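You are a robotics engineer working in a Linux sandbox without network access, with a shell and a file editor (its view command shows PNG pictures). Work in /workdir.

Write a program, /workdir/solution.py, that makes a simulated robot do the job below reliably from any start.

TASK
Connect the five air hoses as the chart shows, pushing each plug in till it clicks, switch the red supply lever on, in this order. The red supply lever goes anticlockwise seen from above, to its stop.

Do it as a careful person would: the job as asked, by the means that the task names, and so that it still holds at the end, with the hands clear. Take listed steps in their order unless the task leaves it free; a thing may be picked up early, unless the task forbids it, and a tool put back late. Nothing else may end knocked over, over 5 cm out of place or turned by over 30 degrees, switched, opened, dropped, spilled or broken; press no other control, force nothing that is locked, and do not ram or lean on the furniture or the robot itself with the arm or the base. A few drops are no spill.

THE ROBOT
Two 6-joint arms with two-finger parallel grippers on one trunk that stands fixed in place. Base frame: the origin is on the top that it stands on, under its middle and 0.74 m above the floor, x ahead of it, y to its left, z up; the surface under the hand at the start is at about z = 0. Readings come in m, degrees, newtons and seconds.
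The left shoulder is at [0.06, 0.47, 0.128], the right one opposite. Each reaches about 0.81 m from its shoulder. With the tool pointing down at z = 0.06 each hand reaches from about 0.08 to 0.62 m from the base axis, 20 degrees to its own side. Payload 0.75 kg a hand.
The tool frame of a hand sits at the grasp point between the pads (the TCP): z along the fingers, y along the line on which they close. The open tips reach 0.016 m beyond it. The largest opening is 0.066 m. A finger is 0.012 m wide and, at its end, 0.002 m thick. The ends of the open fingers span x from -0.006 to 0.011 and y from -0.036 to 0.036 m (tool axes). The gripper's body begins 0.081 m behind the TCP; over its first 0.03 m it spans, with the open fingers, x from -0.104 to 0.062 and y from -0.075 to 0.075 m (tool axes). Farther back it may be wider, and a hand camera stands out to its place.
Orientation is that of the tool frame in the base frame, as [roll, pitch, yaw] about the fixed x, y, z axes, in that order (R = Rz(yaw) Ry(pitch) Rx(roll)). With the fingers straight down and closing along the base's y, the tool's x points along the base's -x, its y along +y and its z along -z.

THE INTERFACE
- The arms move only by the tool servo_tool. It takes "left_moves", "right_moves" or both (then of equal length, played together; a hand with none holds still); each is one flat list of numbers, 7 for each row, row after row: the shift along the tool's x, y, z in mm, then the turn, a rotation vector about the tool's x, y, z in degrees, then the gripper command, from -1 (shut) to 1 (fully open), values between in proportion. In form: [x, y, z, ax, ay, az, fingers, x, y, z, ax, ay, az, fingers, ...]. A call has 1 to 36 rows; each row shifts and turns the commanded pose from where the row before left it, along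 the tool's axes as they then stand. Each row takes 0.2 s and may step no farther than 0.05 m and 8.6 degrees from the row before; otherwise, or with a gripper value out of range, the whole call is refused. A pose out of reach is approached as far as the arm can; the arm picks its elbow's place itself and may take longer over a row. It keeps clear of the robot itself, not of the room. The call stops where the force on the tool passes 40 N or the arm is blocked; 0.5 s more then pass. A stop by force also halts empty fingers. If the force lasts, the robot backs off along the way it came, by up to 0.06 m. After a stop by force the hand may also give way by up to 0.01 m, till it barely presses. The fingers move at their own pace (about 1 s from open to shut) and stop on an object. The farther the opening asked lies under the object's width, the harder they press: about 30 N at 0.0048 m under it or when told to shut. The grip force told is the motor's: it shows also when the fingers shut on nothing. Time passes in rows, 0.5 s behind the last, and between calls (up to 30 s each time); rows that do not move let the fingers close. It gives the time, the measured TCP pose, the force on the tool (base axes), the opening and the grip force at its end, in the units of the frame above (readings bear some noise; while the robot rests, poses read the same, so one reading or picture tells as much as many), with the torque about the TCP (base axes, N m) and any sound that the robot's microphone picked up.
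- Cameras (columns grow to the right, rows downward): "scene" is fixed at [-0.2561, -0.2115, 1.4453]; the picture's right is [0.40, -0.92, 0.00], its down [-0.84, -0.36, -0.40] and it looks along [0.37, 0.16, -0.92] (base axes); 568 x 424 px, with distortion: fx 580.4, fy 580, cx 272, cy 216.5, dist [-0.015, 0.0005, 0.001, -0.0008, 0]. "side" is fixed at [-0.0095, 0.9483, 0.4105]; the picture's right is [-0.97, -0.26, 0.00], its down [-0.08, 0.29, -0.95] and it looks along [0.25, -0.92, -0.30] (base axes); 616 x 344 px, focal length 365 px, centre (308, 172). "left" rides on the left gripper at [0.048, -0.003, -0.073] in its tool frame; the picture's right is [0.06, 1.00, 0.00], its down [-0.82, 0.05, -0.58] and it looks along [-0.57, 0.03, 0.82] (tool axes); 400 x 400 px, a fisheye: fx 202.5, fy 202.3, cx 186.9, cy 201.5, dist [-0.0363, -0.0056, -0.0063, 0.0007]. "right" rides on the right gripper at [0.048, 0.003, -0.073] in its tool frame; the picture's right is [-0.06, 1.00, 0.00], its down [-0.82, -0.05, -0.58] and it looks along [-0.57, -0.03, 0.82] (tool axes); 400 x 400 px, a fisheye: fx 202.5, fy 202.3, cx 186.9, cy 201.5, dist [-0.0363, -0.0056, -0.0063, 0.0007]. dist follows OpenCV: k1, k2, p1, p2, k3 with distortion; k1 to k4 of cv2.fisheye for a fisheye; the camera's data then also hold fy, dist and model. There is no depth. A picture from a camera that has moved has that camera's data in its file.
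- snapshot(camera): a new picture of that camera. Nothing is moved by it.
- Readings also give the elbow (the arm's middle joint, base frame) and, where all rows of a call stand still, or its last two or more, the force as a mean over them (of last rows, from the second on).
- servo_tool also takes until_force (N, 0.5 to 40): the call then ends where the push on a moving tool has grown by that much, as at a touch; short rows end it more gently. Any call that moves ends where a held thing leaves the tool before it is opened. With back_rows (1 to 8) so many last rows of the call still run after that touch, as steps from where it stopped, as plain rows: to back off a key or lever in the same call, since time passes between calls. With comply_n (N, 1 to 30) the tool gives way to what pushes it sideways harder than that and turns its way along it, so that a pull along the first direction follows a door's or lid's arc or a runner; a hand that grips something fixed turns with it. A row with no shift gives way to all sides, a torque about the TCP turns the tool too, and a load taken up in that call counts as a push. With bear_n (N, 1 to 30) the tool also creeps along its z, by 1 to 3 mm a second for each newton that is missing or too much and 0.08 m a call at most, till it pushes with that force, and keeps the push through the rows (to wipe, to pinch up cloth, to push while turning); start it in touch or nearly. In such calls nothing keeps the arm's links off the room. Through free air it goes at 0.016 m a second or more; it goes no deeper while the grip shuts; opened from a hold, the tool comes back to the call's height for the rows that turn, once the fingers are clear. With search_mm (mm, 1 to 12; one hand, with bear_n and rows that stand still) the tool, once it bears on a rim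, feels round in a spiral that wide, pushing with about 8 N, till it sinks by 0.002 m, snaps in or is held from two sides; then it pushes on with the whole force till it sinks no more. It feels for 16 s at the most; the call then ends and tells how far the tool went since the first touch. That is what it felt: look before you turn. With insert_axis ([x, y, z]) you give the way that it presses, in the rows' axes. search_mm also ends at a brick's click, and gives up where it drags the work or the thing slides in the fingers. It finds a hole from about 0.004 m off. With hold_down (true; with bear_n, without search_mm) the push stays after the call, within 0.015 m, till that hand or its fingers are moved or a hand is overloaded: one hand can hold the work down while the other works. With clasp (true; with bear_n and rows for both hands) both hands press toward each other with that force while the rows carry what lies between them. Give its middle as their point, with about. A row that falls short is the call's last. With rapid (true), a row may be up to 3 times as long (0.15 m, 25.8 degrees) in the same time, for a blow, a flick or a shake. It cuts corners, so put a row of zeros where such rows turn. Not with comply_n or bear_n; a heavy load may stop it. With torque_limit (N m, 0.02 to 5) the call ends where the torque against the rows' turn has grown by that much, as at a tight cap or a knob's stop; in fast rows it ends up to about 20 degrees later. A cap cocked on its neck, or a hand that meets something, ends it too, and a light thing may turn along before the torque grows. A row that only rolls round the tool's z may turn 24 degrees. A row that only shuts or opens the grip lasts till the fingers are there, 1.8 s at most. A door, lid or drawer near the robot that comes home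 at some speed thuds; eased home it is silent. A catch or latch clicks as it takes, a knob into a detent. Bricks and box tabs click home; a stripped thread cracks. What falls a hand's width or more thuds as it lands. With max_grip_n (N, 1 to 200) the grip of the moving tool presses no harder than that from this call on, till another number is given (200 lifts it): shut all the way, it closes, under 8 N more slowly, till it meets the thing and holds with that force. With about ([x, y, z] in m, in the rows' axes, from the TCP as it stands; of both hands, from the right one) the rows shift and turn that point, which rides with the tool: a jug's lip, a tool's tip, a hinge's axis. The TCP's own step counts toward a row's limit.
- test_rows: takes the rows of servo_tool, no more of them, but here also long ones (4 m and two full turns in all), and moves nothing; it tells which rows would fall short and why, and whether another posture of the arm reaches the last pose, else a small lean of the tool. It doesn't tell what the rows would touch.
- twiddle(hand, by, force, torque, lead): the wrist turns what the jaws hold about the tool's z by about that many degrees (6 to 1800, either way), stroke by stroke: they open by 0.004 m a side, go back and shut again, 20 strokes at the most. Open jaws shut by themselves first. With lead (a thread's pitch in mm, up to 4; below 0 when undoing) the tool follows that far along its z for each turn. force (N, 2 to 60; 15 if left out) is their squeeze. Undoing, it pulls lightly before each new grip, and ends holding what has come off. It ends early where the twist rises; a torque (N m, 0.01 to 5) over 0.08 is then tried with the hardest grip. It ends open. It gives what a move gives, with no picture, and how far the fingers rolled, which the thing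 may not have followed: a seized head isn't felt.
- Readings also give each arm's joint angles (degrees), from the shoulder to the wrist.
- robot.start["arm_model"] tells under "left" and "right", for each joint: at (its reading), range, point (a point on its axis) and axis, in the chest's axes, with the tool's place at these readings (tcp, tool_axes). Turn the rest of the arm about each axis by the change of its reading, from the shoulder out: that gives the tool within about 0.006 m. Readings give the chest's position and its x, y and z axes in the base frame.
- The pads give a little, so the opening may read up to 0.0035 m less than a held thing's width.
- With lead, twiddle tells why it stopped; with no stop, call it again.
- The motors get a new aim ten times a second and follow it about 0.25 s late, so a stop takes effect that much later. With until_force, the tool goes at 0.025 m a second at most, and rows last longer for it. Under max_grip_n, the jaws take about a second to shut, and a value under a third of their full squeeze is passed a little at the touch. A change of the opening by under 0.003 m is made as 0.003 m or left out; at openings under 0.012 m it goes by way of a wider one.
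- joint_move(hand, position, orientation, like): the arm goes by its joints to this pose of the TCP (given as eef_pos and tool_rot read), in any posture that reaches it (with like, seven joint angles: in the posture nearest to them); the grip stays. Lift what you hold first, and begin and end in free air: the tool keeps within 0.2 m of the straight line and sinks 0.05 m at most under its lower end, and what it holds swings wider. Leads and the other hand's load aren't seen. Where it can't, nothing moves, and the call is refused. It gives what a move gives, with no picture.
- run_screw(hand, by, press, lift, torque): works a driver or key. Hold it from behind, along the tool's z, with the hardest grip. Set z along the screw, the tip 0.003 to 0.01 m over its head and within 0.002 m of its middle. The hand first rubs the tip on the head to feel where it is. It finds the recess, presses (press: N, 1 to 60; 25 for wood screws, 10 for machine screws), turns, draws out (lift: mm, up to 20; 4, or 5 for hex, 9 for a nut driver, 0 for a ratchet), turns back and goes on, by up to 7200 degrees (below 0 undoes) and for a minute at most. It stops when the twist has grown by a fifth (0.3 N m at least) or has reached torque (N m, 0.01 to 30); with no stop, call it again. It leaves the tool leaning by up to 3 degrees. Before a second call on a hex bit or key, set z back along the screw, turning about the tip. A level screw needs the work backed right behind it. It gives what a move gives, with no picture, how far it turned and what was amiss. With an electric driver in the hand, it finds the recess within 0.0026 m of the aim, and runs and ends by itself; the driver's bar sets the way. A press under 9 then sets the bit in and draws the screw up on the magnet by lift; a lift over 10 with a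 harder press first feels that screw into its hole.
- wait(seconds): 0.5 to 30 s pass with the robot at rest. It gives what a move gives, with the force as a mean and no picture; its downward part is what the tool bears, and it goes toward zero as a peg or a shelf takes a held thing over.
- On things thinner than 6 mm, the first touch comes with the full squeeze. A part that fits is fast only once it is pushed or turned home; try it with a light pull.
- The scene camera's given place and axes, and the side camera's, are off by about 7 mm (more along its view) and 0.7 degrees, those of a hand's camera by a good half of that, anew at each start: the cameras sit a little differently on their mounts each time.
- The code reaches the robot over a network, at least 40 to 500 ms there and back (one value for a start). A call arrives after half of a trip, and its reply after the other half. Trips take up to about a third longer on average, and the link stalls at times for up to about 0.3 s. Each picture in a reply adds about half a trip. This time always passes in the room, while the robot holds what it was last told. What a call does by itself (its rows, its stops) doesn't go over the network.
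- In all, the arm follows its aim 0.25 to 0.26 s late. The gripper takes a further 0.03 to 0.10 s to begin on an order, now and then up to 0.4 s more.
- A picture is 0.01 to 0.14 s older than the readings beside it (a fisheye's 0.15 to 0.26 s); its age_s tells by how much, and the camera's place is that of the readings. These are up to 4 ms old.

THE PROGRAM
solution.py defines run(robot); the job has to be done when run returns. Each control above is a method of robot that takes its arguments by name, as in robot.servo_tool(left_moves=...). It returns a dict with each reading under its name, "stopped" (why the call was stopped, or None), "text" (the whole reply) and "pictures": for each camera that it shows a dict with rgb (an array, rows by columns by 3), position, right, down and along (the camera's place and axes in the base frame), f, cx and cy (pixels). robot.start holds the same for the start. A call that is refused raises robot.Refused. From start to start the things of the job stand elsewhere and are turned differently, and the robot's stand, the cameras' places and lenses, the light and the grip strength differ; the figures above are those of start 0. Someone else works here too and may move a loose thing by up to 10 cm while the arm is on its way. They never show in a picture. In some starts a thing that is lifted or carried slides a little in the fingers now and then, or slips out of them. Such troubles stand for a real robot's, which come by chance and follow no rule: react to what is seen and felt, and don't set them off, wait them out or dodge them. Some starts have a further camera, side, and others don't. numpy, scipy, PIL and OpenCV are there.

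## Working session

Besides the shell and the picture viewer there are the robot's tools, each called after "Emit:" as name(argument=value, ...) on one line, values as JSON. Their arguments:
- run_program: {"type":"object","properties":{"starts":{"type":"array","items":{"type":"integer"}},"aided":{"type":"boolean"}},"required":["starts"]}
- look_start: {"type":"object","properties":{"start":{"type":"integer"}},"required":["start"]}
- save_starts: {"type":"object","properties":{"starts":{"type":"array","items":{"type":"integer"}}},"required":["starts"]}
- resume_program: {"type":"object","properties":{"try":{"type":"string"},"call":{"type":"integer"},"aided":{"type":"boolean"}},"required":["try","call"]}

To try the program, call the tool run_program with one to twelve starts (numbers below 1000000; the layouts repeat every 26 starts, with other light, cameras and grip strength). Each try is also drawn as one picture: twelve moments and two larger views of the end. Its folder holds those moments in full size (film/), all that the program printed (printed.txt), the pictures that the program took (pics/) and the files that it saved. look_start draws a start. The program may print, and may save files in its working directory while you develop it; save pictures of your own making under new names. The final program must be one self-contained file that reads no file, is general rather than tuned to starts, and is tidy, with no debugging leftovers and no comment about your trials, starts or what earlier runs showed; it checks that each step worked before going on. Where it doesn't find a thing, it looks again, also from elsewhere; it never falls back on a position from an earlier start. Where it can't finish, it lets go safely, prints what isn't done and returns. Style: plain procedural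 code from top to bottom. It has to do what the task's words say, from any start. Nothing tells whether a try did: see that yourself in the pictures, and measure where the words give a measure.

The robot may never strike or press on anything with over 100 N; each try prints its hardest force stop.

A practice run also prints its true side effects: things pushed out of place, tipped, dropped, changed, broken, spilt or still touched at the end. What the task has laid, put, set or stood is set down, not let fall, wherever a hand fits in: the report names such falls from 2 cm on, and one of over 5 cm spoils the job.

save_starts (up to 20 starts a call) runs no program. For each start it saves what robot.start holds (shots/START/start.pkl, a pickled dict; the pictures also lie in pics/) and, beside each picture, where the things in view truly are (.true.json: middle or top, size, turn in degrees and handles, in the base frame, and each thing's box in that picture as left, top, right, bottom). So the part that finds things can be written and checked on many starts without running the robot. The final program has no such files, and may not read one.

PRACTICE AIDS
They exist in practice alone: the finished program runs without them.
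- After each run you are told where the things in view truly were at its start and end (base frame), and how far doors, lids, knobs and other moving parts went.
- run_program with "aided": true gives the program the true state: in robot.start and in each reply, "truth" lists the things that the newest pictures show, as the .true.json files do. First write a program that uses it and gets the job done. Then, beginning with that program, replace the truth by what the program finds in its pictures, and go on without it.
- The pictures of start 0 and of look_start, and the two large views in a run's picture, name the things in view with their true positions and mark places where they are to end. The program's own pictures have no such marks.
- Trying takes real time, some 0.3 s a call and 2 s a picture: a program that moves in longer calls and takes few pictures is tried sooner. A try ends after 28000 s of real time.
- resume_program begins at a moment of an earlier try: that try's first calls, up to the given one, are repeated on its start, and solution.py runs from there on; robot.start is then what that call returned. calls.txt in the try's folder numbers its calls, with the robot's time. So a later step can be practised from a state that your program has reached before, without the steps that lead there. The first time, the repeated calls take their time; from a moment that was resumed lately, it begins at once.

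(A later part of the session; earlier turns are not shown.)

View /workdir/runs/022_start18/film.png

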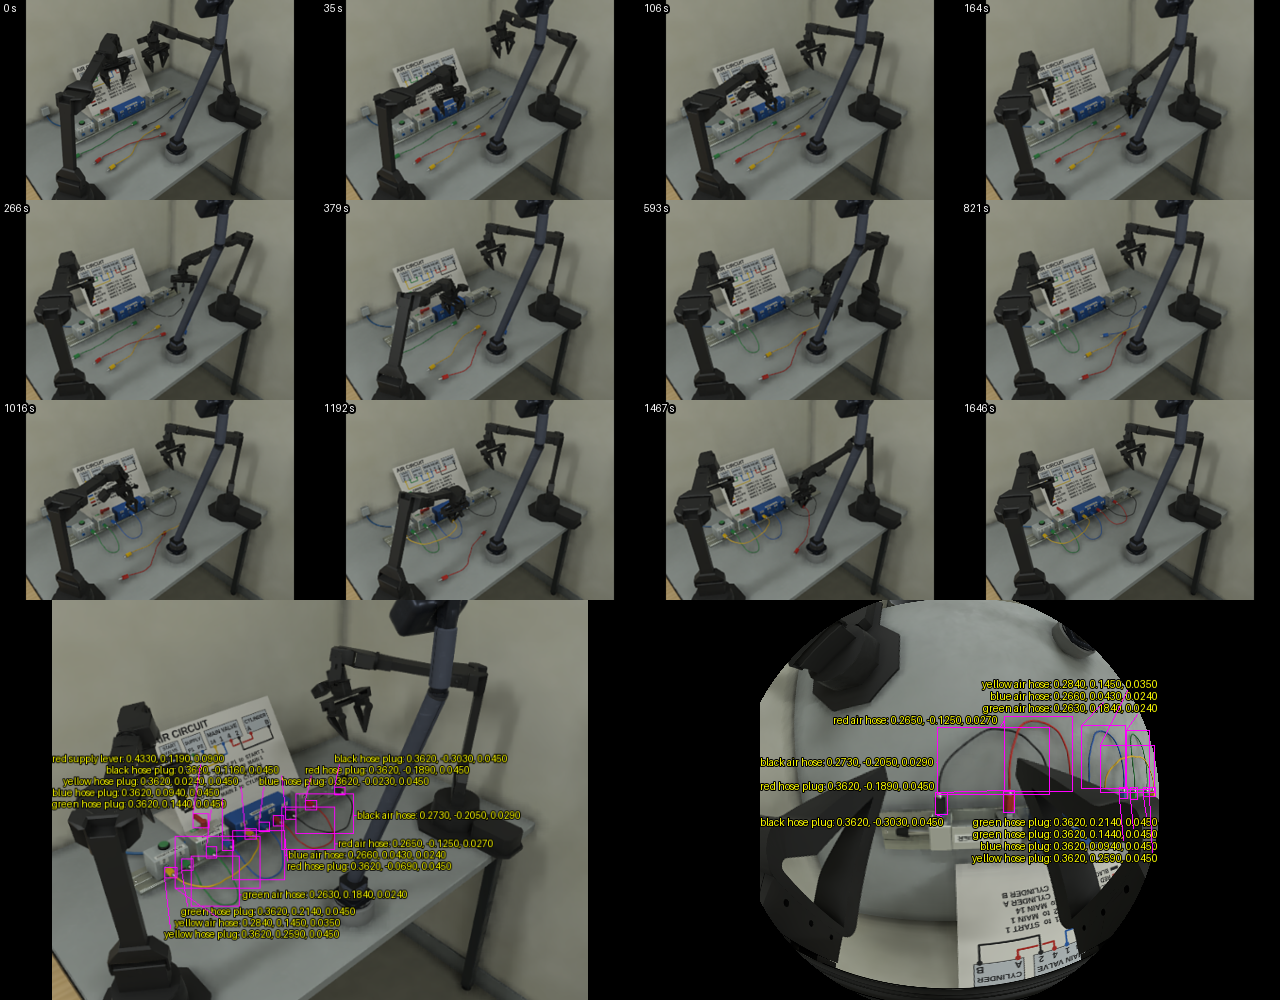

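Emit:
run_program(starts=[26,27,28,29,49,50,51,40,33], aided=true)

```text
start 26: the program ran to its end; ended at 1033 s after 650 calls; force stops 0; side effects: none; picture: runs/023_start26/film.png
truly, at the start (base frame, m): green air hose middle [0.302, 0.149, 0.003]; green hose plug middle [0.281, 0.33, 0.008], turned 100.0 degrees; green hose plug middle [0.316, -0.033, 0.008], turned -90.0 degrees; blue air hose middle [0.259, -0.111, 0.007]; blue hose plug middle [0.277, 0.071, 0.008], turned 177.0 degrees; blue hose plug middle [0.215, -0.289, 0.008], turned -14.0 degrees; yellow air hose middle [0.125, 0.202, 0.003]; yellow hose plug middle [0.167, 0.38, 0.008], turned 33.0 degrees; yellow hose plug middle [0.083, 0.023, 0.008], turned 47.0 degrees; red air hose middle [0.266, 0.301, 0.003]; red hose plug middle [0.271, 0.484, 0.008], turned 57.0 degrees; red hose plug middle [0.261, 0.119, 0.008], turned 42.0 degrees; black air hose middle [0.265, -0.135, 0.003]; black hose plug middle [0.25, 0.046, 0.008], turned 128.0 degrees; black hose plug middle [0.284, -0.315, 0.008], turned 79.0 degrees; red supply lever middle [0.419, 0.155, 0.09], turned to 0.0 degrees (shut 0.0, open 90.0)
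truly, at the end (base frame, m): green air hose middle [0.263, 0.232, 0.024]; green hose plug middle [0.362, 0.264, 0.045], turned -160.0 degrees; green hose plug middle [0.362, 0.194, 0.045], turned -60.0 degrees; blue air hose middle [0.264, 0.088, 0.028]; blue hose plug middle [0.362, 0.144, 0.045], turned 90.0 degrees; blue hose plug middle [0.362, 0.027, 0.045], turned 90.0 degrees; yellow air hose middle [0.284, 0.194, 0.035]; yellow hose plug middle [0.362, 0.309, 0.045], turned -86.0 degrees; yellow hose plug middle [0.362, 0.074, 0.045], turned 83.0 degrees; red air hose middle [0.265, -0.079, 0.027]; red hose plug middle [0.362, -0.139, 0.045], turned 13.0 degrees; red hose plug middle [0.362, -0.019, 0.045], turned -93.0 degrees; black air hose middle [0.273, -0.154, 0.027]; black hose plug middle [0.362, -0.066, 0.045], turned 94.0 degrees; black hose plug middle [0.362, -0.253, 0.045], turned 84.0 degrees; red supply lever middle [0.433, 0.169, 0.09], turned to 90.0 degrees (shut 0.0, open 90.0)
truly, parts that move: red supply lever turns from 0 (shut) to 90 (open) degrees: 0 at the start, 0 to 90 on the way, 90 at the end
seated 10 notseated 0 stops 1 | All five hoses are connected and the supply is on. | cpu 99 wall 1705 rss 287

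start 27: the program ran to its end; ended at 1023 s after 584 calls; force stops 0; side effects: none; picture: runs/023_start27/film.png
truly, at the start (base frame, m): green air hose middle [0.351, 0.288, 0.003]; green hose plug middle [0.354, 0.471, 0.008], turned 94.0 degrees; green hose plug middle [0.347, 0.105, 0.008], turned 37.0 degrees; blue air hose middle [0.082, -0.136, 0.003]; blue hose plug middle [0.098, 0.047, 0.008], turned 62.0 degrees; blue hose plug middle [0.066, -0.318, 0.008], turned 32.0 degrees; yellow air hose middle [0.212, 0.14, 0.003]; yellow hose plug middle [0.205, 0.323, 0.008], turned 49.0 degrees; yellow hose plug middle [0.219, -0.043, 0.008], turned 62.0 degrees; red air hose middle [0.315, 0.219, 0.003]; red hose plug middle [0.316, 0.402, 0.008], turned 59.0 degrees; red hose plug middle [0.314, 0.036, 0.008], turned 44.0 degrees; black air hose middle [0.228, -0.188, 0.003]; black hose plug middle [0.167, -0.015, 0.008], turned 114.0 degrees; black hose plug middle [0.289, -0.36, 0.008], turned 57.0 degrees; red supply lever middle [0.419, 0.155, 0.09], turned to 0.0 degrees (shut 0.0, open 90.0)
truly, at the end (base frame, m): green air hose middle [0.263, 0.233, 0.026]; green hose plug middle [0.362, 0.264, 0.045], turned 90.0 degrees; green hose plug middle [0.362, 0.194, 0.045], turned 90.0 degrees; blue air hose middle [0.265, 0.09, 0.025]; blue hose plug middle [0.362, 0.144, 0.045], turned 91.0 degrees; blue hose plug middle [0.362, 0.027, 0.045], turned 45.0 degrees; yellow air hose middle [0.283, 0.194, 0.037]; yellow hose plug middle [0.362, 0.309, 0.045], turned 44.0 degrees; yellow hose plug middle [0.362, 0.074, 0.045], turned 128.0 degrees; red air hose middle [0.266, -0.075, 0.027]; red hose plug middle [0.362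, -0.019, 0.045], turned 115.0 degrees; red hose plug middle [0.362, -0.139, 0.045], turned -90.0 degrees; black air hose middle [0.273, -0.157, 0.028]; black hose plug middle [0.362, -0.066, 0.045], turned -3.0 degrees; black hose plug middle [0.362, -0.253, 0.045], turned 81.0 degrees; red supply lever middle [0.433, 0.169, 0.09], turned to 90.0 degrees (shut 0.0, open 90.0)
truly, parts that move: red supply lever turns from 0 (shut) to 90 (open) degrees: 0 at the start, 0 to 90 on the way, 90 at the end
seated 10 notseated 0 stops 1 | All five hoses are connected and the supply is on. | cpu 75 wall 1527 rss 277

start 28: the program ran to its end; ended at 943 s after 588 calls; force stops 0; side effects: none; picture: runs/023_start28/film.png
truly, at the start (base frame, m): green air hose middle [0.301, 0.303, 0.003]; green hose plug middle [0.348, 0.479, 0.008], turned 151.0 degrees; green hose plug middle [0.274, 0.122, 0.008], turned 1.0 degrees; blue air hose middle [0.23, -0.152, 0.003]; blue hose plug middle [0.277, 0.025, 0.008], turned 52.0 degrees; blue hose plug middle [0.182, -0.329, 0.008], turned 22.0 degrees; yellow air hose middle [0.058, 0.147, 0.003]; yellow hose plug middle [0.042, 0.329, 0.008], turned 52.0 degrees; yellow hose plug middle [0.074, -0.035, 0.008], turned 65.0 degrees; red air hose middle [0.247, 0.218, 0.003]; red hose plug middle [0.293, 0.396, 0.008], turned 49.0 degrees; red hose plug middle [0.206, 0.04, 0.008], turned 20.0 degrees; black air hose middle [0.267, -0.282, 0.003]; black hose plug middle [0.267, -0.099, 0.008], turned 95.0 degrees; black hose plug middle [0.265, -0.465, 0.008], turned 37.0 degrees; red supply lever middle [0.369, 0.155, 0.09], turned to 0.0 degrees (shut 0.0, open 90.0)
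truly, at the end (base frame, m): green air hose middle [0.213, 0.234, 0.024]; green hose plug middle [0.312, 0.264, 0.045], turned 113.0 degrees; green hose plug middle [0.312, 0.194, 0.045], turned 89.0 degrees; blue air hose middle [0.215, 0.092, 0.025]; blue hose plug middle [0.312, 0.144, 0.045], turned -96.0 degrees; blue hose plug middle [0.312, 0.027, 0.045], turned 35.0 degrees; yellow air hose middle [0.233, 0.193, 0.035]; yellow hose plug middle [0.312, 0.309, 0.045], turned 91.0 degrees; yellow hose plug middle [0.312, 0.074, 0.045], turned 88.0 degrees; red air hose middle [0.216, -0.068, 0.028]; red hose plug middle [0.312, -0.019, 0.045], turned 50.0 degrees; red hose plug middle [0.312, -0.139, 0.045], turned -84.0 degrees; black air hose middle [0.223, -0.156, 0.028]; black hose plug middle [0.312, -0.066, 0.045], turned 136.0 degrees; black hose plug middle [0.312, -0.253, 0.045], turned 86.0 degrees; red supply lever middle [0.383, 0.169, 0.09], turned to 90.0 degrees (shut 0.0, open 90.0)
truly, parts that move: red supply lever turns from 0 (shut) to 90 (open) degrees: 0 at the start, 0 to 90 on the way, 90 at the end
seated 10 notseated 0 stops 2 | All five hoses are connected and the supply is on. | cpu 90 wall 1564 rss 277

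start 29: the program ran to its end; ended at 1897 s after 995 calls; force stops 1, the hardest at 40 N; side effects: none; picture: runs/023_start29/film.png
truly, at the start (base frame, m): green air hose middle [0.271, 0.136, 0.003]; green hose plug middle [0.253, 0.318, 0.008], turned 107.0 degrees; green hose plug middle [0.28, -0.046, 0.008], turned 48.0 degrees; blue air hose middle [0.285, -0.288, 0.003]; blue hose plug middle [0.26, -0.107, 0.008], turned 75.0 degrees; blue hose plug middle [0.31, -0.469, 0.008], turned 45.0 degrees; yellow air hose middle [0.133, 0.109, 0.003]; yellow hose plug middle [0.113, 0.289, 0.008], turned 140.0 degrees; yellow hose plug middle [0.202, -0.058, 0.008], turned -156.0 degrees; red air hose middle [0.274, 0.296, 0.003]; red hose plug middle [0.256, 0.478, 0.008], turned 62.0 degrees; red hose plug middle [0.291, 0.114, 0.008], turned 41.0 degrees; black air hose middle [0.146, -0.182, 0.009]; black hose plug middle [0.223, -0.02, 0.009], turned 58.0 degrees; black hose plug middle [0.107, -0.36, 0.008], turned -3.0 degrees; red supply lever middle [0.369, 0.105, 0.09], turned to 0.0 degrees (shut 0.0, open 90.0)
truly, at the end (base frame, m): green air hose middle [0.215, 0.173, 0.023]; green hose plug middle [0.312, 0.214, 0.045], turned 103.0 degrees; green hose plug middle [0.312, 0.144, 0.045], turned 78.0 degrees; blue air hose middle [0.219, 0.05, 0.031]; blue hose plug middle [0.312, 0.094, 0.045], turned 13.0 degrees; blue hose plug middle [0.311, -0.023, 0.045], turned -81.0 degrees; yellow air hose middle [0.237, 0.147, 0.031]; yellow hose plug middle [0.312, 0.259, 0.045], turned 96.0 degrees; yellow hose plug middle [0.312, 0.024, 0.045], turned 71.0 degrees; red air hose middle [0.216, -0.119, 0.027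]; red hose plug middle [0.312, -0.069, 0.045], turned 90.0 degrees; red hose plug middle [0.312, -0.189, 0.045], turned 89.0 degrees; black air hose middle [0.223, -0.207, 0.029]; black hose plug middle [0.312, -0.116, 0.045], turned 90.0 degrees; black hose plug middle [0.312, -0.303, 0.045], turned 90.0 degrees; red supply lever middle [0.383, 0.119, 0.09], turned to 90.0 degrees (shut 0.0, open 90.0)
truly, parts that move: red supply lever turns from 0 (shut) to 90 (open) degrees: 0 at the start, 0 to 90 on the way, 90 at the end
seated 11 notseated 1 stops 3 | All five hoses are connected and the supply is on. | cpu 154 wall 2713 rss 364

start 49: the program ran to its end; ended at 1194 s after 674 calls; force stops 1, the hardest at 40 N; side effects: none; picture: runs/023_start49/film.png
truly, at the start (base frame, m): green air hose middle [0.309, 0.178, 0.003]; green hose plug middle [0.314, 0.361, 0.008], turned 92.0 degrees; green hose plug middle [0.304, -0.005, 0.008], turned 35.0 degrees; blue air hose middle [0.068, -0.107, 0.003]; blue hose plug middle [0.102, 0.072, 0.008], turned 56.0 degrees; blue hose plug middle [0.034, -0.287, 0.008], turned 26.0 degrees; yellow air hose middle [0.182, 0.279, 0.003]; yellow hose plug middle [0.197, 0.461, 0.008], turned 42.0 degrees; yellow hose plug middle [0.167, 0.096, 0.008], turned 56.0 degrees; red air hose middle [0.329, 0.347, 0.003]; red hose plug middle [0.325, 0.53, 0.008], turned 61.0 degrees; red hose plug middle [0.332, 0.164, 0.008], turned 46.0 degrees; black air hose middle [0.291, -0.256, 0.003]; black hose plug middle [0.304, -0.073, 0.008], turned 91.0 degrees; black hose plug middle [0.279, -0.438, 0.008], turned 34.0 degrees; red supply lever middle [0.419, 0.155, 0.09], turned to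 0.0 degrees (shut 0.0, open 90.0)
truly, at the end (base frame, m): green air hose middle [0.263, 0.232, 0.024]; green hose plug middle [0.362, 0.264, 0.045], turned -92.0 degrees; green hose plug middle [0.362, 0.194, 0.045], turned 146.0 degrees; blue air hose middle [0.265, 0.091, 0.026]; blue hose plug middle [0.362, 0.144, 0.045], turned 90.0 degrees; blue hose plug middle [0.362, 0.027, 0.045], turned 88.0 degrees; yellow air hose middle [0.284, 0.193, 0.035]; yellow hose plug middle [0.362, 0.309, 0.045], turned 48.0 degrees; yellow hose plug middle [0.362, 0.074, 0.045], turned -72.0 degrees; red air hose middle [0.268, -0.093, 0.028]; red hose plug middle [0.362, -0.019, 0.045], turned 90.0 degrees; red hose plug middle [0.362, -0.139, 0.045], turned 88.0 degrees; black air hose middle [0.273, -0.156, 0.028]; black hose plug middle [0.362, -0.066, 0.045], turned 106.0 degrees; black hose plug middle [0.362, -0.253, 0.045], turned 84.0 degrees; red supply lever middle [0.433, 0.169, 0.09], turned to 90.0 degrees (shut 0.0, open 90.0)
truly, parts that move: red supply lever turns from 0 (shut) to 90 (open) degrees: 0 at the start, 0 to 90 on the way, 90 at the end
seated 10 notseated 0 stops 4 | All five hoses are connected and the supply is on. | cpu 87 wall 1873 rss 290

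start 50: the program ran to its end; ended at 947 s after 628 calls; force stops 0; side effects: none; picture: runs/023_start50/film.png
truly, at the start (base frame, m): green air hose middle [0.263, 0.155, 0.003]; green hose plug middle [0.257, 0.338, 0.008], turned 98.0 degrees; green hose plug middle [0.269, -0.028, 0.008], turned 39.0 degrees; blue air hose middle [0.068, -0.105, 0.003]; blue hose plug middle [0.095, 0.076, 0.008], turned 58.0 degrees; blue hose plug middle [0.041, -0.286, 0.008], turned 28.0 degrees; yellow air hose middle [0.19, 0.145, 0.004]; yellow hose plug middle [0.21, 0.327, 0.008], turned 84.0 degrees; yellow hose plug middle [0.175, -0.037, 0.008], turned -14.0 degrees; red air hose middle [0.202, 0.282, 0.003]; red hose plug middle [0.208, 0.465, 0.008], turned -135.0 degrees; red hose plug middle [0.197, 0.1, 0.008], turned -8.0 degrees; black air hose middle [0.249, -0.223, 0.003]; black hose plug middle [0.23, -0.041, 0.008], turned 101.0 degrees; black hose plug middle [0.267, -0.405, 0.008], turned 43.0 degrees; red supply lever middle [0.369, 0.155, 0.09], turned to 0.0 degrees (shut 0.0, open 90.0)
truly, at the end (base frame, m): green air hose middle [0.213, 0.232, 0.024]; green hose plug middle [0.312, 0.264, 0.045], turned -93.0 degrees; green hose plug middle [0.312, 0.194, 0.045], turned 83.0 degrees; blue air hose middle [0.214, 0.091, 0.031]; blue hose plug middle [0.312, 0.144, 0.045], turned 90.0 degrees; blue hose plug middle [0.312, 0.027, 0.045], turned 90.0 degrees; yellow air hose middle [0.234, 0.193, 0.034]; yellow hose plug middle [0.312, 0.309, 0.045], turned 91.0 degrees; yellow hose plug middle [0.312, 0.074, 0.045], turned 78.0 degrees; red air hose middle [0.215, -0.073, 0.028]; red hose plug middle [0.312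, -0.019, 0.045], turned -81.0 degrees; red hose plug middle [0.312, -0.139, 0.045], turned -142.0 degrees; black air hose middle [0.273, -0.143, 0.055]; black hose plug middle [0.312, -0.066, 0.045], turned 99.0 degrees; black hose plug middle [0.312, -0.253, 0.045], turned -102.0 degrees; red supply lever middle [0.383, 0.169, 0.09], turned to 90.0 degrees (shut 0.0, open 90.0)
truly, parts that move: red supply lever turns from 0 (shut) to 90 (open) degrees: 0 at the start, 0 to 90 on the way, 90 at the end
seated 10 notseated 0 stops 2 | All five hoses are connected and the supply is on. | cpu 81 wall 1609 rss 280

start 51: the program ran to its end; ended at 1060 s after 600 calls; force stops 0; side effects: none; picture: runs/023_start51/film.png
truly, at the start (base frame, m): green air hose middle [0.347, 0.281, 0.003]; green hose plug middle [0.395, 0.455, 0.008], turned 116.0 degrees; green hose plug middle [0.31, 0.103, 0.008], turned 57.0 degrees; blue air hose middle [0.25, -0.265, 0.003]; blue hose plug middle [0.303, -0.09, 0.008], turned -30.0 degrees; blue hose plug middle [0.192, -0.439, 0.008], turned -96.0 degrees; yellow air hose middle [0.197, 0.296, 0.003]; yellow hose plug middle [0.192, 0.479, 0.008], turned 48.0 degrees; yellow hose plug middle [0.203, 0.113, 0.008], turned 62.0 degrees; red air hose middle [0.241, 0.261, 0.003]; red hose plug middle [0.242, 0.444, 0.008], turned 59.0 degrees; red hose plug middle [0.24, 0.078, 0.008], turned 44.0 degrees; black air hose middle [0.174, -0.156, 0.003]; black hose plug middle [0.124, 0.02, 0.008], turned -137.0 degrees; black hose plug middle [0.225, -0.332, 0.008], turned 15.0 degrees; red supply lever middle [0.419, 0.155, 0.09], turned to 0.0 degrees (shut 0.0, open 90.0)
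truly, at the end (base frame, m): green air hose middle [0.263, 0.233, 0.024]; green hose plug middle [0.362, 0.264, 0.045], turned 102.0 degrees; green hose plug middle [0.362, 0.194, 0.045], turned 83.0 degrees; blue air hose middle [0.266, 0.094, 0.026]; blue hose plug middle [0.362, 0.144, 0.045], turned -73.0 degrees; blue hose plug middle [0.362, 0.027, 0.045], turned 89.0 degrees; yellow air hose middle [0.284, 0.193, 0.035]; yellow hose plug middle [0.362, 0.309, 0.045], turned -48.0 degrees; yellow hose plug middle [0.362, 0.074, 0.045], turned 86.0 degrees; red air hose middle [0.265, -0.075, 0.026]; red hose plug middle [0.362, -0.019, 0.045], turned 90.0 degrees; red hose plug middle [0.362, -0.139, 0.045], turned -89.0 degrees; black air hose middle [0.272, -0.156, 0.031]; black hose plug middle [0.362, -0.066, 0.045], turned 87.0 degrees; black hose plug middle [0.362, -0.253, 0.045], turned -135.0 degrees; red supply lever middle [0.433, 0.169, 0.09], turned to 90.0 degrees (shut 0.0, open 90.0)
truly, parts that move: red supply lever turns from 0 (shut) to 90 (open) degrees: 0 at the start, 0 to 90 on the way, 90 at the end
seated 10 notseated 0 stops 0 | All five hoses are connected and the supply is on. | cpu 89 wall 1638 rss 280

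start 40: the program ran to its end; ended at 2147 s after 1256 calls; force stops 0; side effects: none; picture: runs/023_start40/film.png
truly, at the start (base frame, m): green air hose middle [0.298, 0.225, 0.003]; green hose plug middle [0.304, 0.408, 0.008], turned 93.0 degrees; green hose plug middle [0.291, 0.043, 0.008], turned 36.0 degrees; blue air hose middle [0.256, -0.259, 0.003]; blue hose plug middle [0.309, -0.083, 0.008], turned -139.0 degrees; blue hose plug middle [0.197, -0.433, 0.008], turned -112.0 degrees; yellow air hose middle [0.171, 0.126, 0.003]; yellow hose plug middle [0.163, 0.309, 0.008], turned 37.0 degrees; yellow hose plug middle [0.18, -0.057, 0.008], turned 51.0 degrees; red air hose middle [0.245, 0.235, 0.003]; red hose plug middle [0.258, 0.417, 0.008], turned 55.0 degrees; red hose plug middle [0.232, 0.052, 0.008], turned 40.0 degrees; black air hose middle [0.233, -0.172, 0.005]; black hose plug middle [0.193, 0.006, 0.008], turned -175.0 degrees; black hose plug middle [0.27, -0.351, 0.008], turned 65.0 degrees; red supply lever middle [0.419, 0.155, 0.09], turned to 0.0 degrees (shut 0.0, open 90.0)
truly, at the end (base frame, m): green air hose middle [0.264, 0.233, 0.024]; green hose plug middle [0.362, 0.264, 0.045], turned -103.0 degrees; green hose plug middle [0.362, 0.194, 0.045], turned 61.0 degrees; blue air hose middle [0.304, 0.04, 0.033]; blue hose plug middle [0.361, 0.143, 0.045], turned 98.0 degrees; blue hose plug middle [0.362, 0.027, 0.045], turned 89.0 degrees; yellow air hose middle [0.288, 0.184, 0.032]; yellow hose plug middle [0.361, 0.309, 0.045], turned 113.0 degrees; yellow hose plug middle [0.362, 0.074, 0.045], turned 82.0 degrees; red air hose middle [0.266, -0.09, 0.03]; red hose plug middle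 [0.362, -0.019, 0.045], turned 88.0 degrees; red hose plug middle [0.362, -0.139, 0.045], turned -90.0 degrees; black air hose middle [0.302, -0.122, 0.032]; black hose plug middle [0.361, -0.066, 0.045], turned -143.0 degrees; black hose plug middle [0.361, -0.253, 0.045], turned 69.0 degrees; red supply lever middle [0.433, 0.169, 0.09], turned to 90.0 degrees (shut 0.0, open 90.0)
truly, parts that move: red supply lever turns from 0 (shut) to 90 (open) degrees: 0 at the start, 0 to 90 on the way, 90 at the end
seated 11 notseated 0 stops 5 | All five hoses are connected and the supply is on. | cpu 131 wall 3362 rss 429

start 33: the program ran to its end; ended at 1028 s after 596 calls; force stops 0; side effects: none; picture: runs/023_start33/film.png
truly, at the start (base frame, m): green air hose middle [0.357, 0.269, 0.003]; green hose plug middle [0.387, 0.45, 0.008], turned -56.0 degrees; green hose plug middle [0.329, 0.088, 0.008], turned -76.0 degrees; blue air hose middle [0.179, -0.108, 0.003]; blue hose plug middle [0.127, 0.067, 0.008], turned 83.0 degrees; blue hose plug middle [0.23, -0.284, 0.008], turned 53.0 degrees; yellow air hose middle [0.2, 0.158, 0.003]; yellow hose plug middle [0.208, 0.341, 0.008], turned 42.0 degrees; yellow hose plug middle [0.191, -0.025, 0.008], turned 56.0 degrees; red air hose middle [0.257, 0.233, 0.003]; red hose plug middle [0.294, 0.412, 0.008], turned 48.0 degrees; red hose plug middle [0.22, 0.053, 0.008], turned 33.0 degrees; black air hose middle [0.313, -0.191, 0.003]; black hose plug middle [0.305, -0.008, 0.008], turned 98.0 degrees; black hose plug middle [0.321, -0.374, 0.008], turned 40.0 degrees; red supply lever middle [0.419, 0.155, 0.09], turned to 0.0 degrees (shut 0.0, open 90.0)
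truly, at the end (base frame, m): green air hose middle [0.263, 0.234, 0.024]; green hose plug middle [0.362, 0.264, 0.045], turned 103.0 degrees; green hose plug middle [0.362, 0.194, 0.045], turned 71.0 degrees; blue air hose middle [0.266, 0.083, 0.023]; blue hose plug middle [0.362, 0.144, 0.045], turned -54.0 degrees; blue hose plug middle [0.362, 0.027, 0.045], turned 89.0 degrees; yellow air hose middle [0.286, 0.194, 0.036]; yellow hose plug middle [0.362, 0.309, 0.045], turned -105.0 degrees; yellow hose plug middle [0.362, 0.074, 0.045], turned 81.0 degrees; red air hose middle [0.265, -0.074, 0.028]; red hose plug middle [0.362, -0.019, 0.045], turned 89.0 degrees; red hose plug middle [0.362, -0.139, 0.045], turned -83.0 degrees; black air hose middle [0.273, -0.156, 0.029]; black hose plug middle [0.362, -0.066, 0.045], turned 90.0 degrees; black hose plug middle [0.362, -0.253, 0.045], turned -116.0 degrees; red supply lever middle [0.433, 0.169, 0.09], turned to 90.0 degrees (shut 0.0, open 90.0)
truly, parts that move: red supply lever turns from 0 (shut) to 90 (open) degrees: 0 at the start, 0 to 90 on the way, 90 at the end
seated 10 notseated 0 stops 2 | All five hoses are connected and the supply is on. | cpu 78 wall 1579 rss 274
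```

```bash
cd /workdir; python3 summ.py 023_start29 023_start40 023_start50 023_start49; ls runs/023_start40/film
```

```text
== 023_start29

k5 #55 R blue .26 -.11 -84 . 10 .3 11.8 -> .14 -.27 96
k7 #91 L yellow .11 .27 -91 . 10 .0 10.0 -> .2 .33 90
k6 #119 R black .10 -.35 245 12 10 2.1 13.9 -> 'TUG' .11 -.28 -.08 .13 pinch3.1
k7 #152 R black -.22 -89 -12 . 2.2 3.8 -> CB w16.4/16.4 h167(0) P(23r,17!)
k7 #206 R black .20 -.02 82 . 10 .0 14.7 -> 'TUG' .19 -.08 -.03 -.06 pinch2.0
k7 #236 R black .17 -.07 70 . 10 .0 1.7 -> M2 h250(10) P(23,17!)
k7 #292 L green .28 -.03 -89 12 10 1.5 12.2 -> .08 -.11 -77 w16.4/16.4
k6 #324 L red .29 .12 -83 12 20 4.2 13.4 -> .11 .17 -116
k6 #356 L red .10 .16 -122 . 10 1.2 11.5 -> .08 .13 -116
k6 #388 L yellow .18 -.01 -94 . 10 .0 13.4 -> .05 .21 -141
k6 #424 R blue .13 -.26 -87 . 10 .2 13.0 -> .2 .01 108
#444 L green .08 -.10 -81 . 10 3.0 7.9 -> P1 h458(10) P(18,16!)
#497 L green .20 .20 4 . 10 1.6 10.6 -> S1 h511(10) P(23,16!)
#537 L yellow .19 .37 79 . 20 1.2 11.4 -> S2 h551(20) P(23,15!)
#578 L yellow .04 .20 -192 . 10 .0 10.3 -> M14 h592(10) <b> P(23,16!)
#616 R blue .19 .01 88 . 10 .0 12.6 -> 'TUG' .21 -.08 -.14 -.05 pinch2.7
#632 L blue .10 -.04 76 . 10 1.7 5.7 -> P2 h646(10) P(18,16!)
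#671 R blue .13 -.16 -90 . . 1.2 1.2 -> M1 h685(0) P(23,16!)
#711 L red .08 .16 -165 . 10 .4 11.4 -> .17 -.07 -100
#731 R red .16 -.06 -90 . 10 .7 12.2 -> CA h745(10) P(23r,20!)
k4 #776 R red .21 .09 74 . 20 4.1 4.1 -> M4 w14.8/15.2 FAIL <F40>... i3=None#801 i3=None#803 i3=None#805 OUT. i5=1.4...
#825 R red -.12 110 . 10 .0 6.8 -> M4 h839(10) P(23,17!)
#865 R blue -. -.07 148 -24 20 21.5 43.4 -> .03 -.12 200 w14.8/14.8
#886 L blue .03 -.13 -4 -12 10 2.3 13.8 -> .11 .14 65 <short>
#897 L blue .03 -.13 4 -12 . 6.0 18.9 -> .11 .14 65 w14.8/14.8
#917 L blue .11 .14 79 . 10 .5 .5 -> P2 h931(12) P(23,16!)..... i5=1.5.... | lever now 93.5 | All five hoses are connected and the supply is on.
== 023_start40

k4 #55 R blue .30 -.09 74 . 10 1.7 6.9 -> .14 -.11 64
k4 #79 R black .22 -.34 -66 . 10 2.5 11.5 -> CB h93(10) P(23,18!)
k4 #123 R black .19 .00 88 . 10 .9 10.5 -> M2 h137(10) P(23,17!)
k4 #167 R red .23 .06 86 . 10 .0 9.8 -> .26 -.35 -55
k4 #189 L green .30 .39 86 . 10 .2 .5 -> S1 h203(10) P(23,16!)
#229 L green .28 .04 -37 . 10 .2 .4 -> P1 h243(10) P(23,16!)
#269 L yellow .16 .28 87 . 10 .0 11.0 -> S2 h283(12) P(23,15!)
#309 L yellow .19 .03 -119 . 10 8.3 16.3 -> M14 w14.8/14.8 h323(10) P(23,16!)
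k7 #365 R blue .25 -.08 77 . 10 3.4 10.8 -> .14 -.07 99
#385 L blue .14 -.07 -34 . 10 .2 9.5 -> .14 -.03 101
#406 R blue .21 -.34 -102 . 10 .9 11.8 -> .23 -.39 -76
#426 L blue .17 -.05 -58 . 10 .0 12.0 -> .14 -.03 104
#447 R blue .22 -.34 -95 . 10 .6 14.7 -> .23 -.39 -76
#469 L blue .17 -.06 -57 . 10 .0 15.0 -> .14 -.03 104
k4 #498 R blue .22 -.34 -96 . 10 .6 18.0 -> .26 -.35 -35
#518 L red .31 .08 -52 . 20 1.6 12.8 -> .14 .09 108... i4=None#538 i4=None#540 i4=None#542 OUT..
#558 L yellow .16 .07 -67 . 10 3.0 11.0 -> M14 h573(10) P(23,16!)
k4 #601 R blue .25 -.35 -62 . 10 .4 11.3 -> M1 h615(10) P(18,17!)
#640 L red .19 .07 -58 . 10 .0 15.3 -> 'TUG' .24 .06 -.08 -.13 pinch2.0
#658 L blue .25 .01 97 . 10 .1 6.1 -> P2 h672(10) P(23,16!)
#698 R red .26 -.10 -97 . 10 .9 .9 -> CA notseen#705 score 0.36 body 1.00 hose 0.85
#719 R red .26 -.09 76 . 10 1.2 10.2 -> .26 -.35 -41 w15.7/15.7
k12 #777 R red .25 -.35 -111 . 10 1.4 12.9 -> CA h791(10) P(18,17!)
k12 #852 R red .29 -.02 68 . 10 1.6 28.2 -> 'TUG' .27 -.06 -.15 .  pinch2.8 <left>
k11 #897 R red .29 -.01 231 . 10 1.0 22.9 -> 'TUG' .25 -.05 -.11 .  pinch0.0
k10 #941 L red .29 -.01 -122 . 10 2.2 24.4 -> 'TUG' .25 -.05 -.11 .  pinch0.3
k5 #966 R red .29 -.01 44 . 10 3.5 26.1 -> 'TUG' .25 -.05 -.11 .  pinch0.0
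k4 #985 R red .29 -.01 231 . -15 5.0 29.1 -> 'TUG' .25 -.05 -.11 .  pinch0.0
k4 #1005 L red .3 -.01 -137 . 10 6.2 31.6 -> 'TUG' .25 -.05 -.11 .  pinch0.0
k10 #1048 R red .29 -.00 80 . 10 23.7 25.6 -> M4 w14.8/14.8 notseen#1055 score 0.35 body 0.00 hose 0.30
#1070 R red .30 -.01 215 . 10 6.9 34.6 -> 'TUG' .25 -.05 -.11 . PINNED pinch0.0
#1086 R red .31 -.01 28 . 10 .0 32.3 -> 'TUG' .23 -.07 -.07 -.02 pinch0.0
#1101 R red .30 -.02 31 . 10 30.2 30.3 -> M4 notseen#1109 score 0.38 body 1.00 hose 0.15
#1124 R red .31 -.01 31 . . 7.3 35.0 -> 'TUG' .26 -.04 -.11 .  pinch0.3
#1139 R red .31 -.01 12 . 20 36.8 36.9 -> M4 h1153(26) <b> <b> <b> <b> P(32r,14) i6=4.9#1189 again 16.8 P(18,16!)........... | lever now 92.5 | All five hoses are connected and the supply is on.
== 023_start50

#49 R black .26 -.39 -85 . 10 .5 5.9 -> CB h63(10) P(23,18!)
#89 R black .23 -.01 58 . 10 .0 15.5 -> 'TUG' .18 -.07 -.08 -.13 pinch2.8
#105 R black .14 -.13 58 . 10 .4 5.7 -> M2 h119(10) P(23,17!)
k7 #161 L red .19 .10 -94 . 10 1.0 14.7 -> .08 .17 -79
#181 L green .25 .32 91 . 10 .3 .3 -> S1 h195(10) P(18,16!)
k7 #234 L green .25 .01 -47 . 10 .0 .0 -> P1 h248(10) P(23,17!)
#274 L yellow .13 .04 -59 . 10 .1 9.1 -> .14 .01 -60
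#294 L yellow .16 .33 53 12 10 5.1 13.1 -> S2 w16.4/16.4 h308(10) P(23,17!)
#341 L yellow .13 .04 -97 . 10 .4 8.4 -> M14 h355(11) <b> P(23r,16!)
#382 L blue .09 .06 79 12 10 3.3 5.9 -> P2 w16.4/16.4 h396(10) P(23,17!)
#436 L blue .06 -.07 -119 -12 10 3.8 3.8 -> M1 h450(10) P(18,16!)
#489 L red .09 .15 -96 . 10 .8 10.9 -> .14 -.07 -98
#509 L red .15 .27 93 . 10 2.1 4.4 -> M4 h523(10) <b> P(23,17!)
#549 R red .16 -.15 -1 . 10 .3 .3 -> CA h563(10) P(23,16!).......... | lever now 91.5 | All five hoses are connected and the supply is on.
== 023_start49

k6 #61 R black .3 -.07 84 . 10 1.0 5.0 -> M2 h75(10) P(18,17!)
k6 #112 R black .25 -.34 -81 . 10 .6 4.6 -> CB h126(10) P(18,15!)
k6 #161 L green .30 .00 -91 . 10 .9 8.7 -> .14 -.07 -112 w16.8/16.5
k7 #195 L red .32 .17 -89 12 10 1.8 9.0 -> .26 .01 -97 w16.5/16.5
#215 R red .25 .01 -95 . . .9 3.9 -> CA h229(-5) <F40> <b> P(32r,16) i8=4.4#258 again 14.7 P(18,14!).
#283 R red .18 .13 108 . 10 .0 13.7 -> 'TUG' .20 -.00 .03 -.15 pinch1.8
#299 R red .19 -.01 83 . 10 .6 .7 -> M4 h313(10) <b> P(23,17!)
#339 L green .27 .25 68 . 10 .8 5.9 -> S1 h353(10) P(23,16!)
#379 L yellow .16 .10 -95 . 10 .3 6.5 -> .08 .13 -109
k6 #411 L green .15 .01 -108 . 10 .7 .7 -> P1 h425(10) P(23,16!)
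k6 #463 L blue .09 .06 78 12 10 2.1 2.4 -> P2 w16.5/16.5 h477(10) P(18,16!)
#516 L blue .08 -.05 -136 . 10 2.5 2.5 -> M1 h530(10) P(23,17!)
#556 L yellow .07 .12 -113 . 10 1.7 6.8 -> M14 h570(10) <b> P(23r,18!)
#597 L yellow .17 .33 106 . 20 .4 .4 -> S2 h611(20) P(23,16!).......... | lever now 92.5 | All five hoses are connected and the supply is on.
00_0s.png
01_49s.png
02_114s.png
03_189s.png
04_305s.png
05_473s.png
06_764s.png
07_945s.png
08_1167s.png
09_1442s.png
10_1775s.png
11_2147s.png
```

View /workdir/runs/023_start40/film.png

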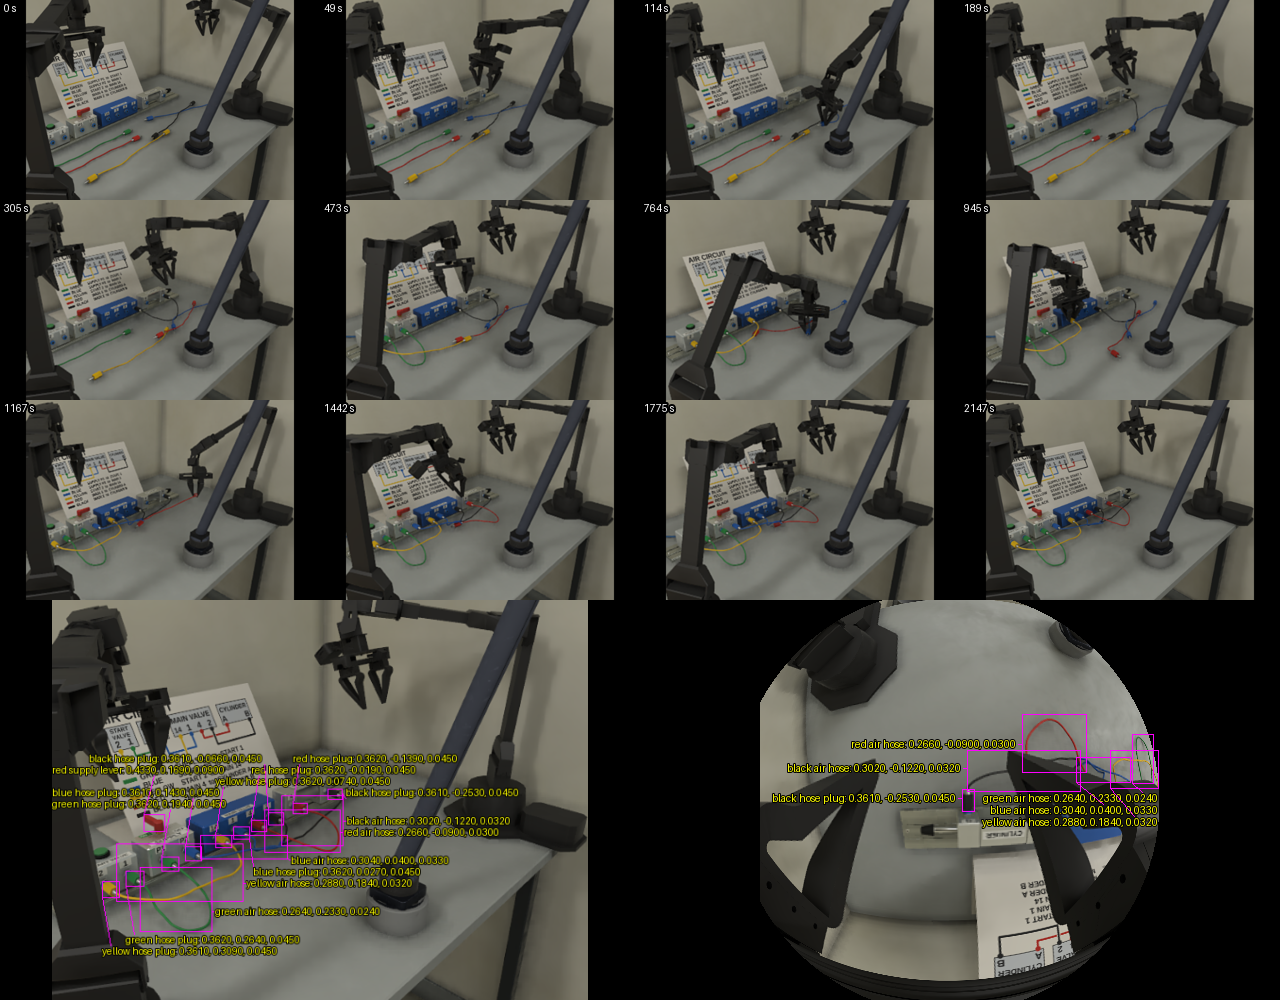

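```bash
cd /workdir; grep -n "pic" runs/023_start40/dev.txt | awk '{print $3 $4}' | tr -d ']' | tr '\n' ' ' | cut -c1-3000 | grep -o "8[0-9][0-9][a-z]*\|10[0-4][0-9][a-z]*" | tr '\n' ' '; python3 story.py 023_start40 0 11 2>&1 | tail -3
```

```text
810right 813right 814left 816left 820right 824left 828right 832left 836right 840left 844right 848left 852right 863right 866right 867left 869left 873right 877left 881right 885left 889right 893left 897right 1001left 1005right 1016left 1019left 1020right 1022right 1026left 1030right 1034left 1038right 1042left 1046right 1048right 
```

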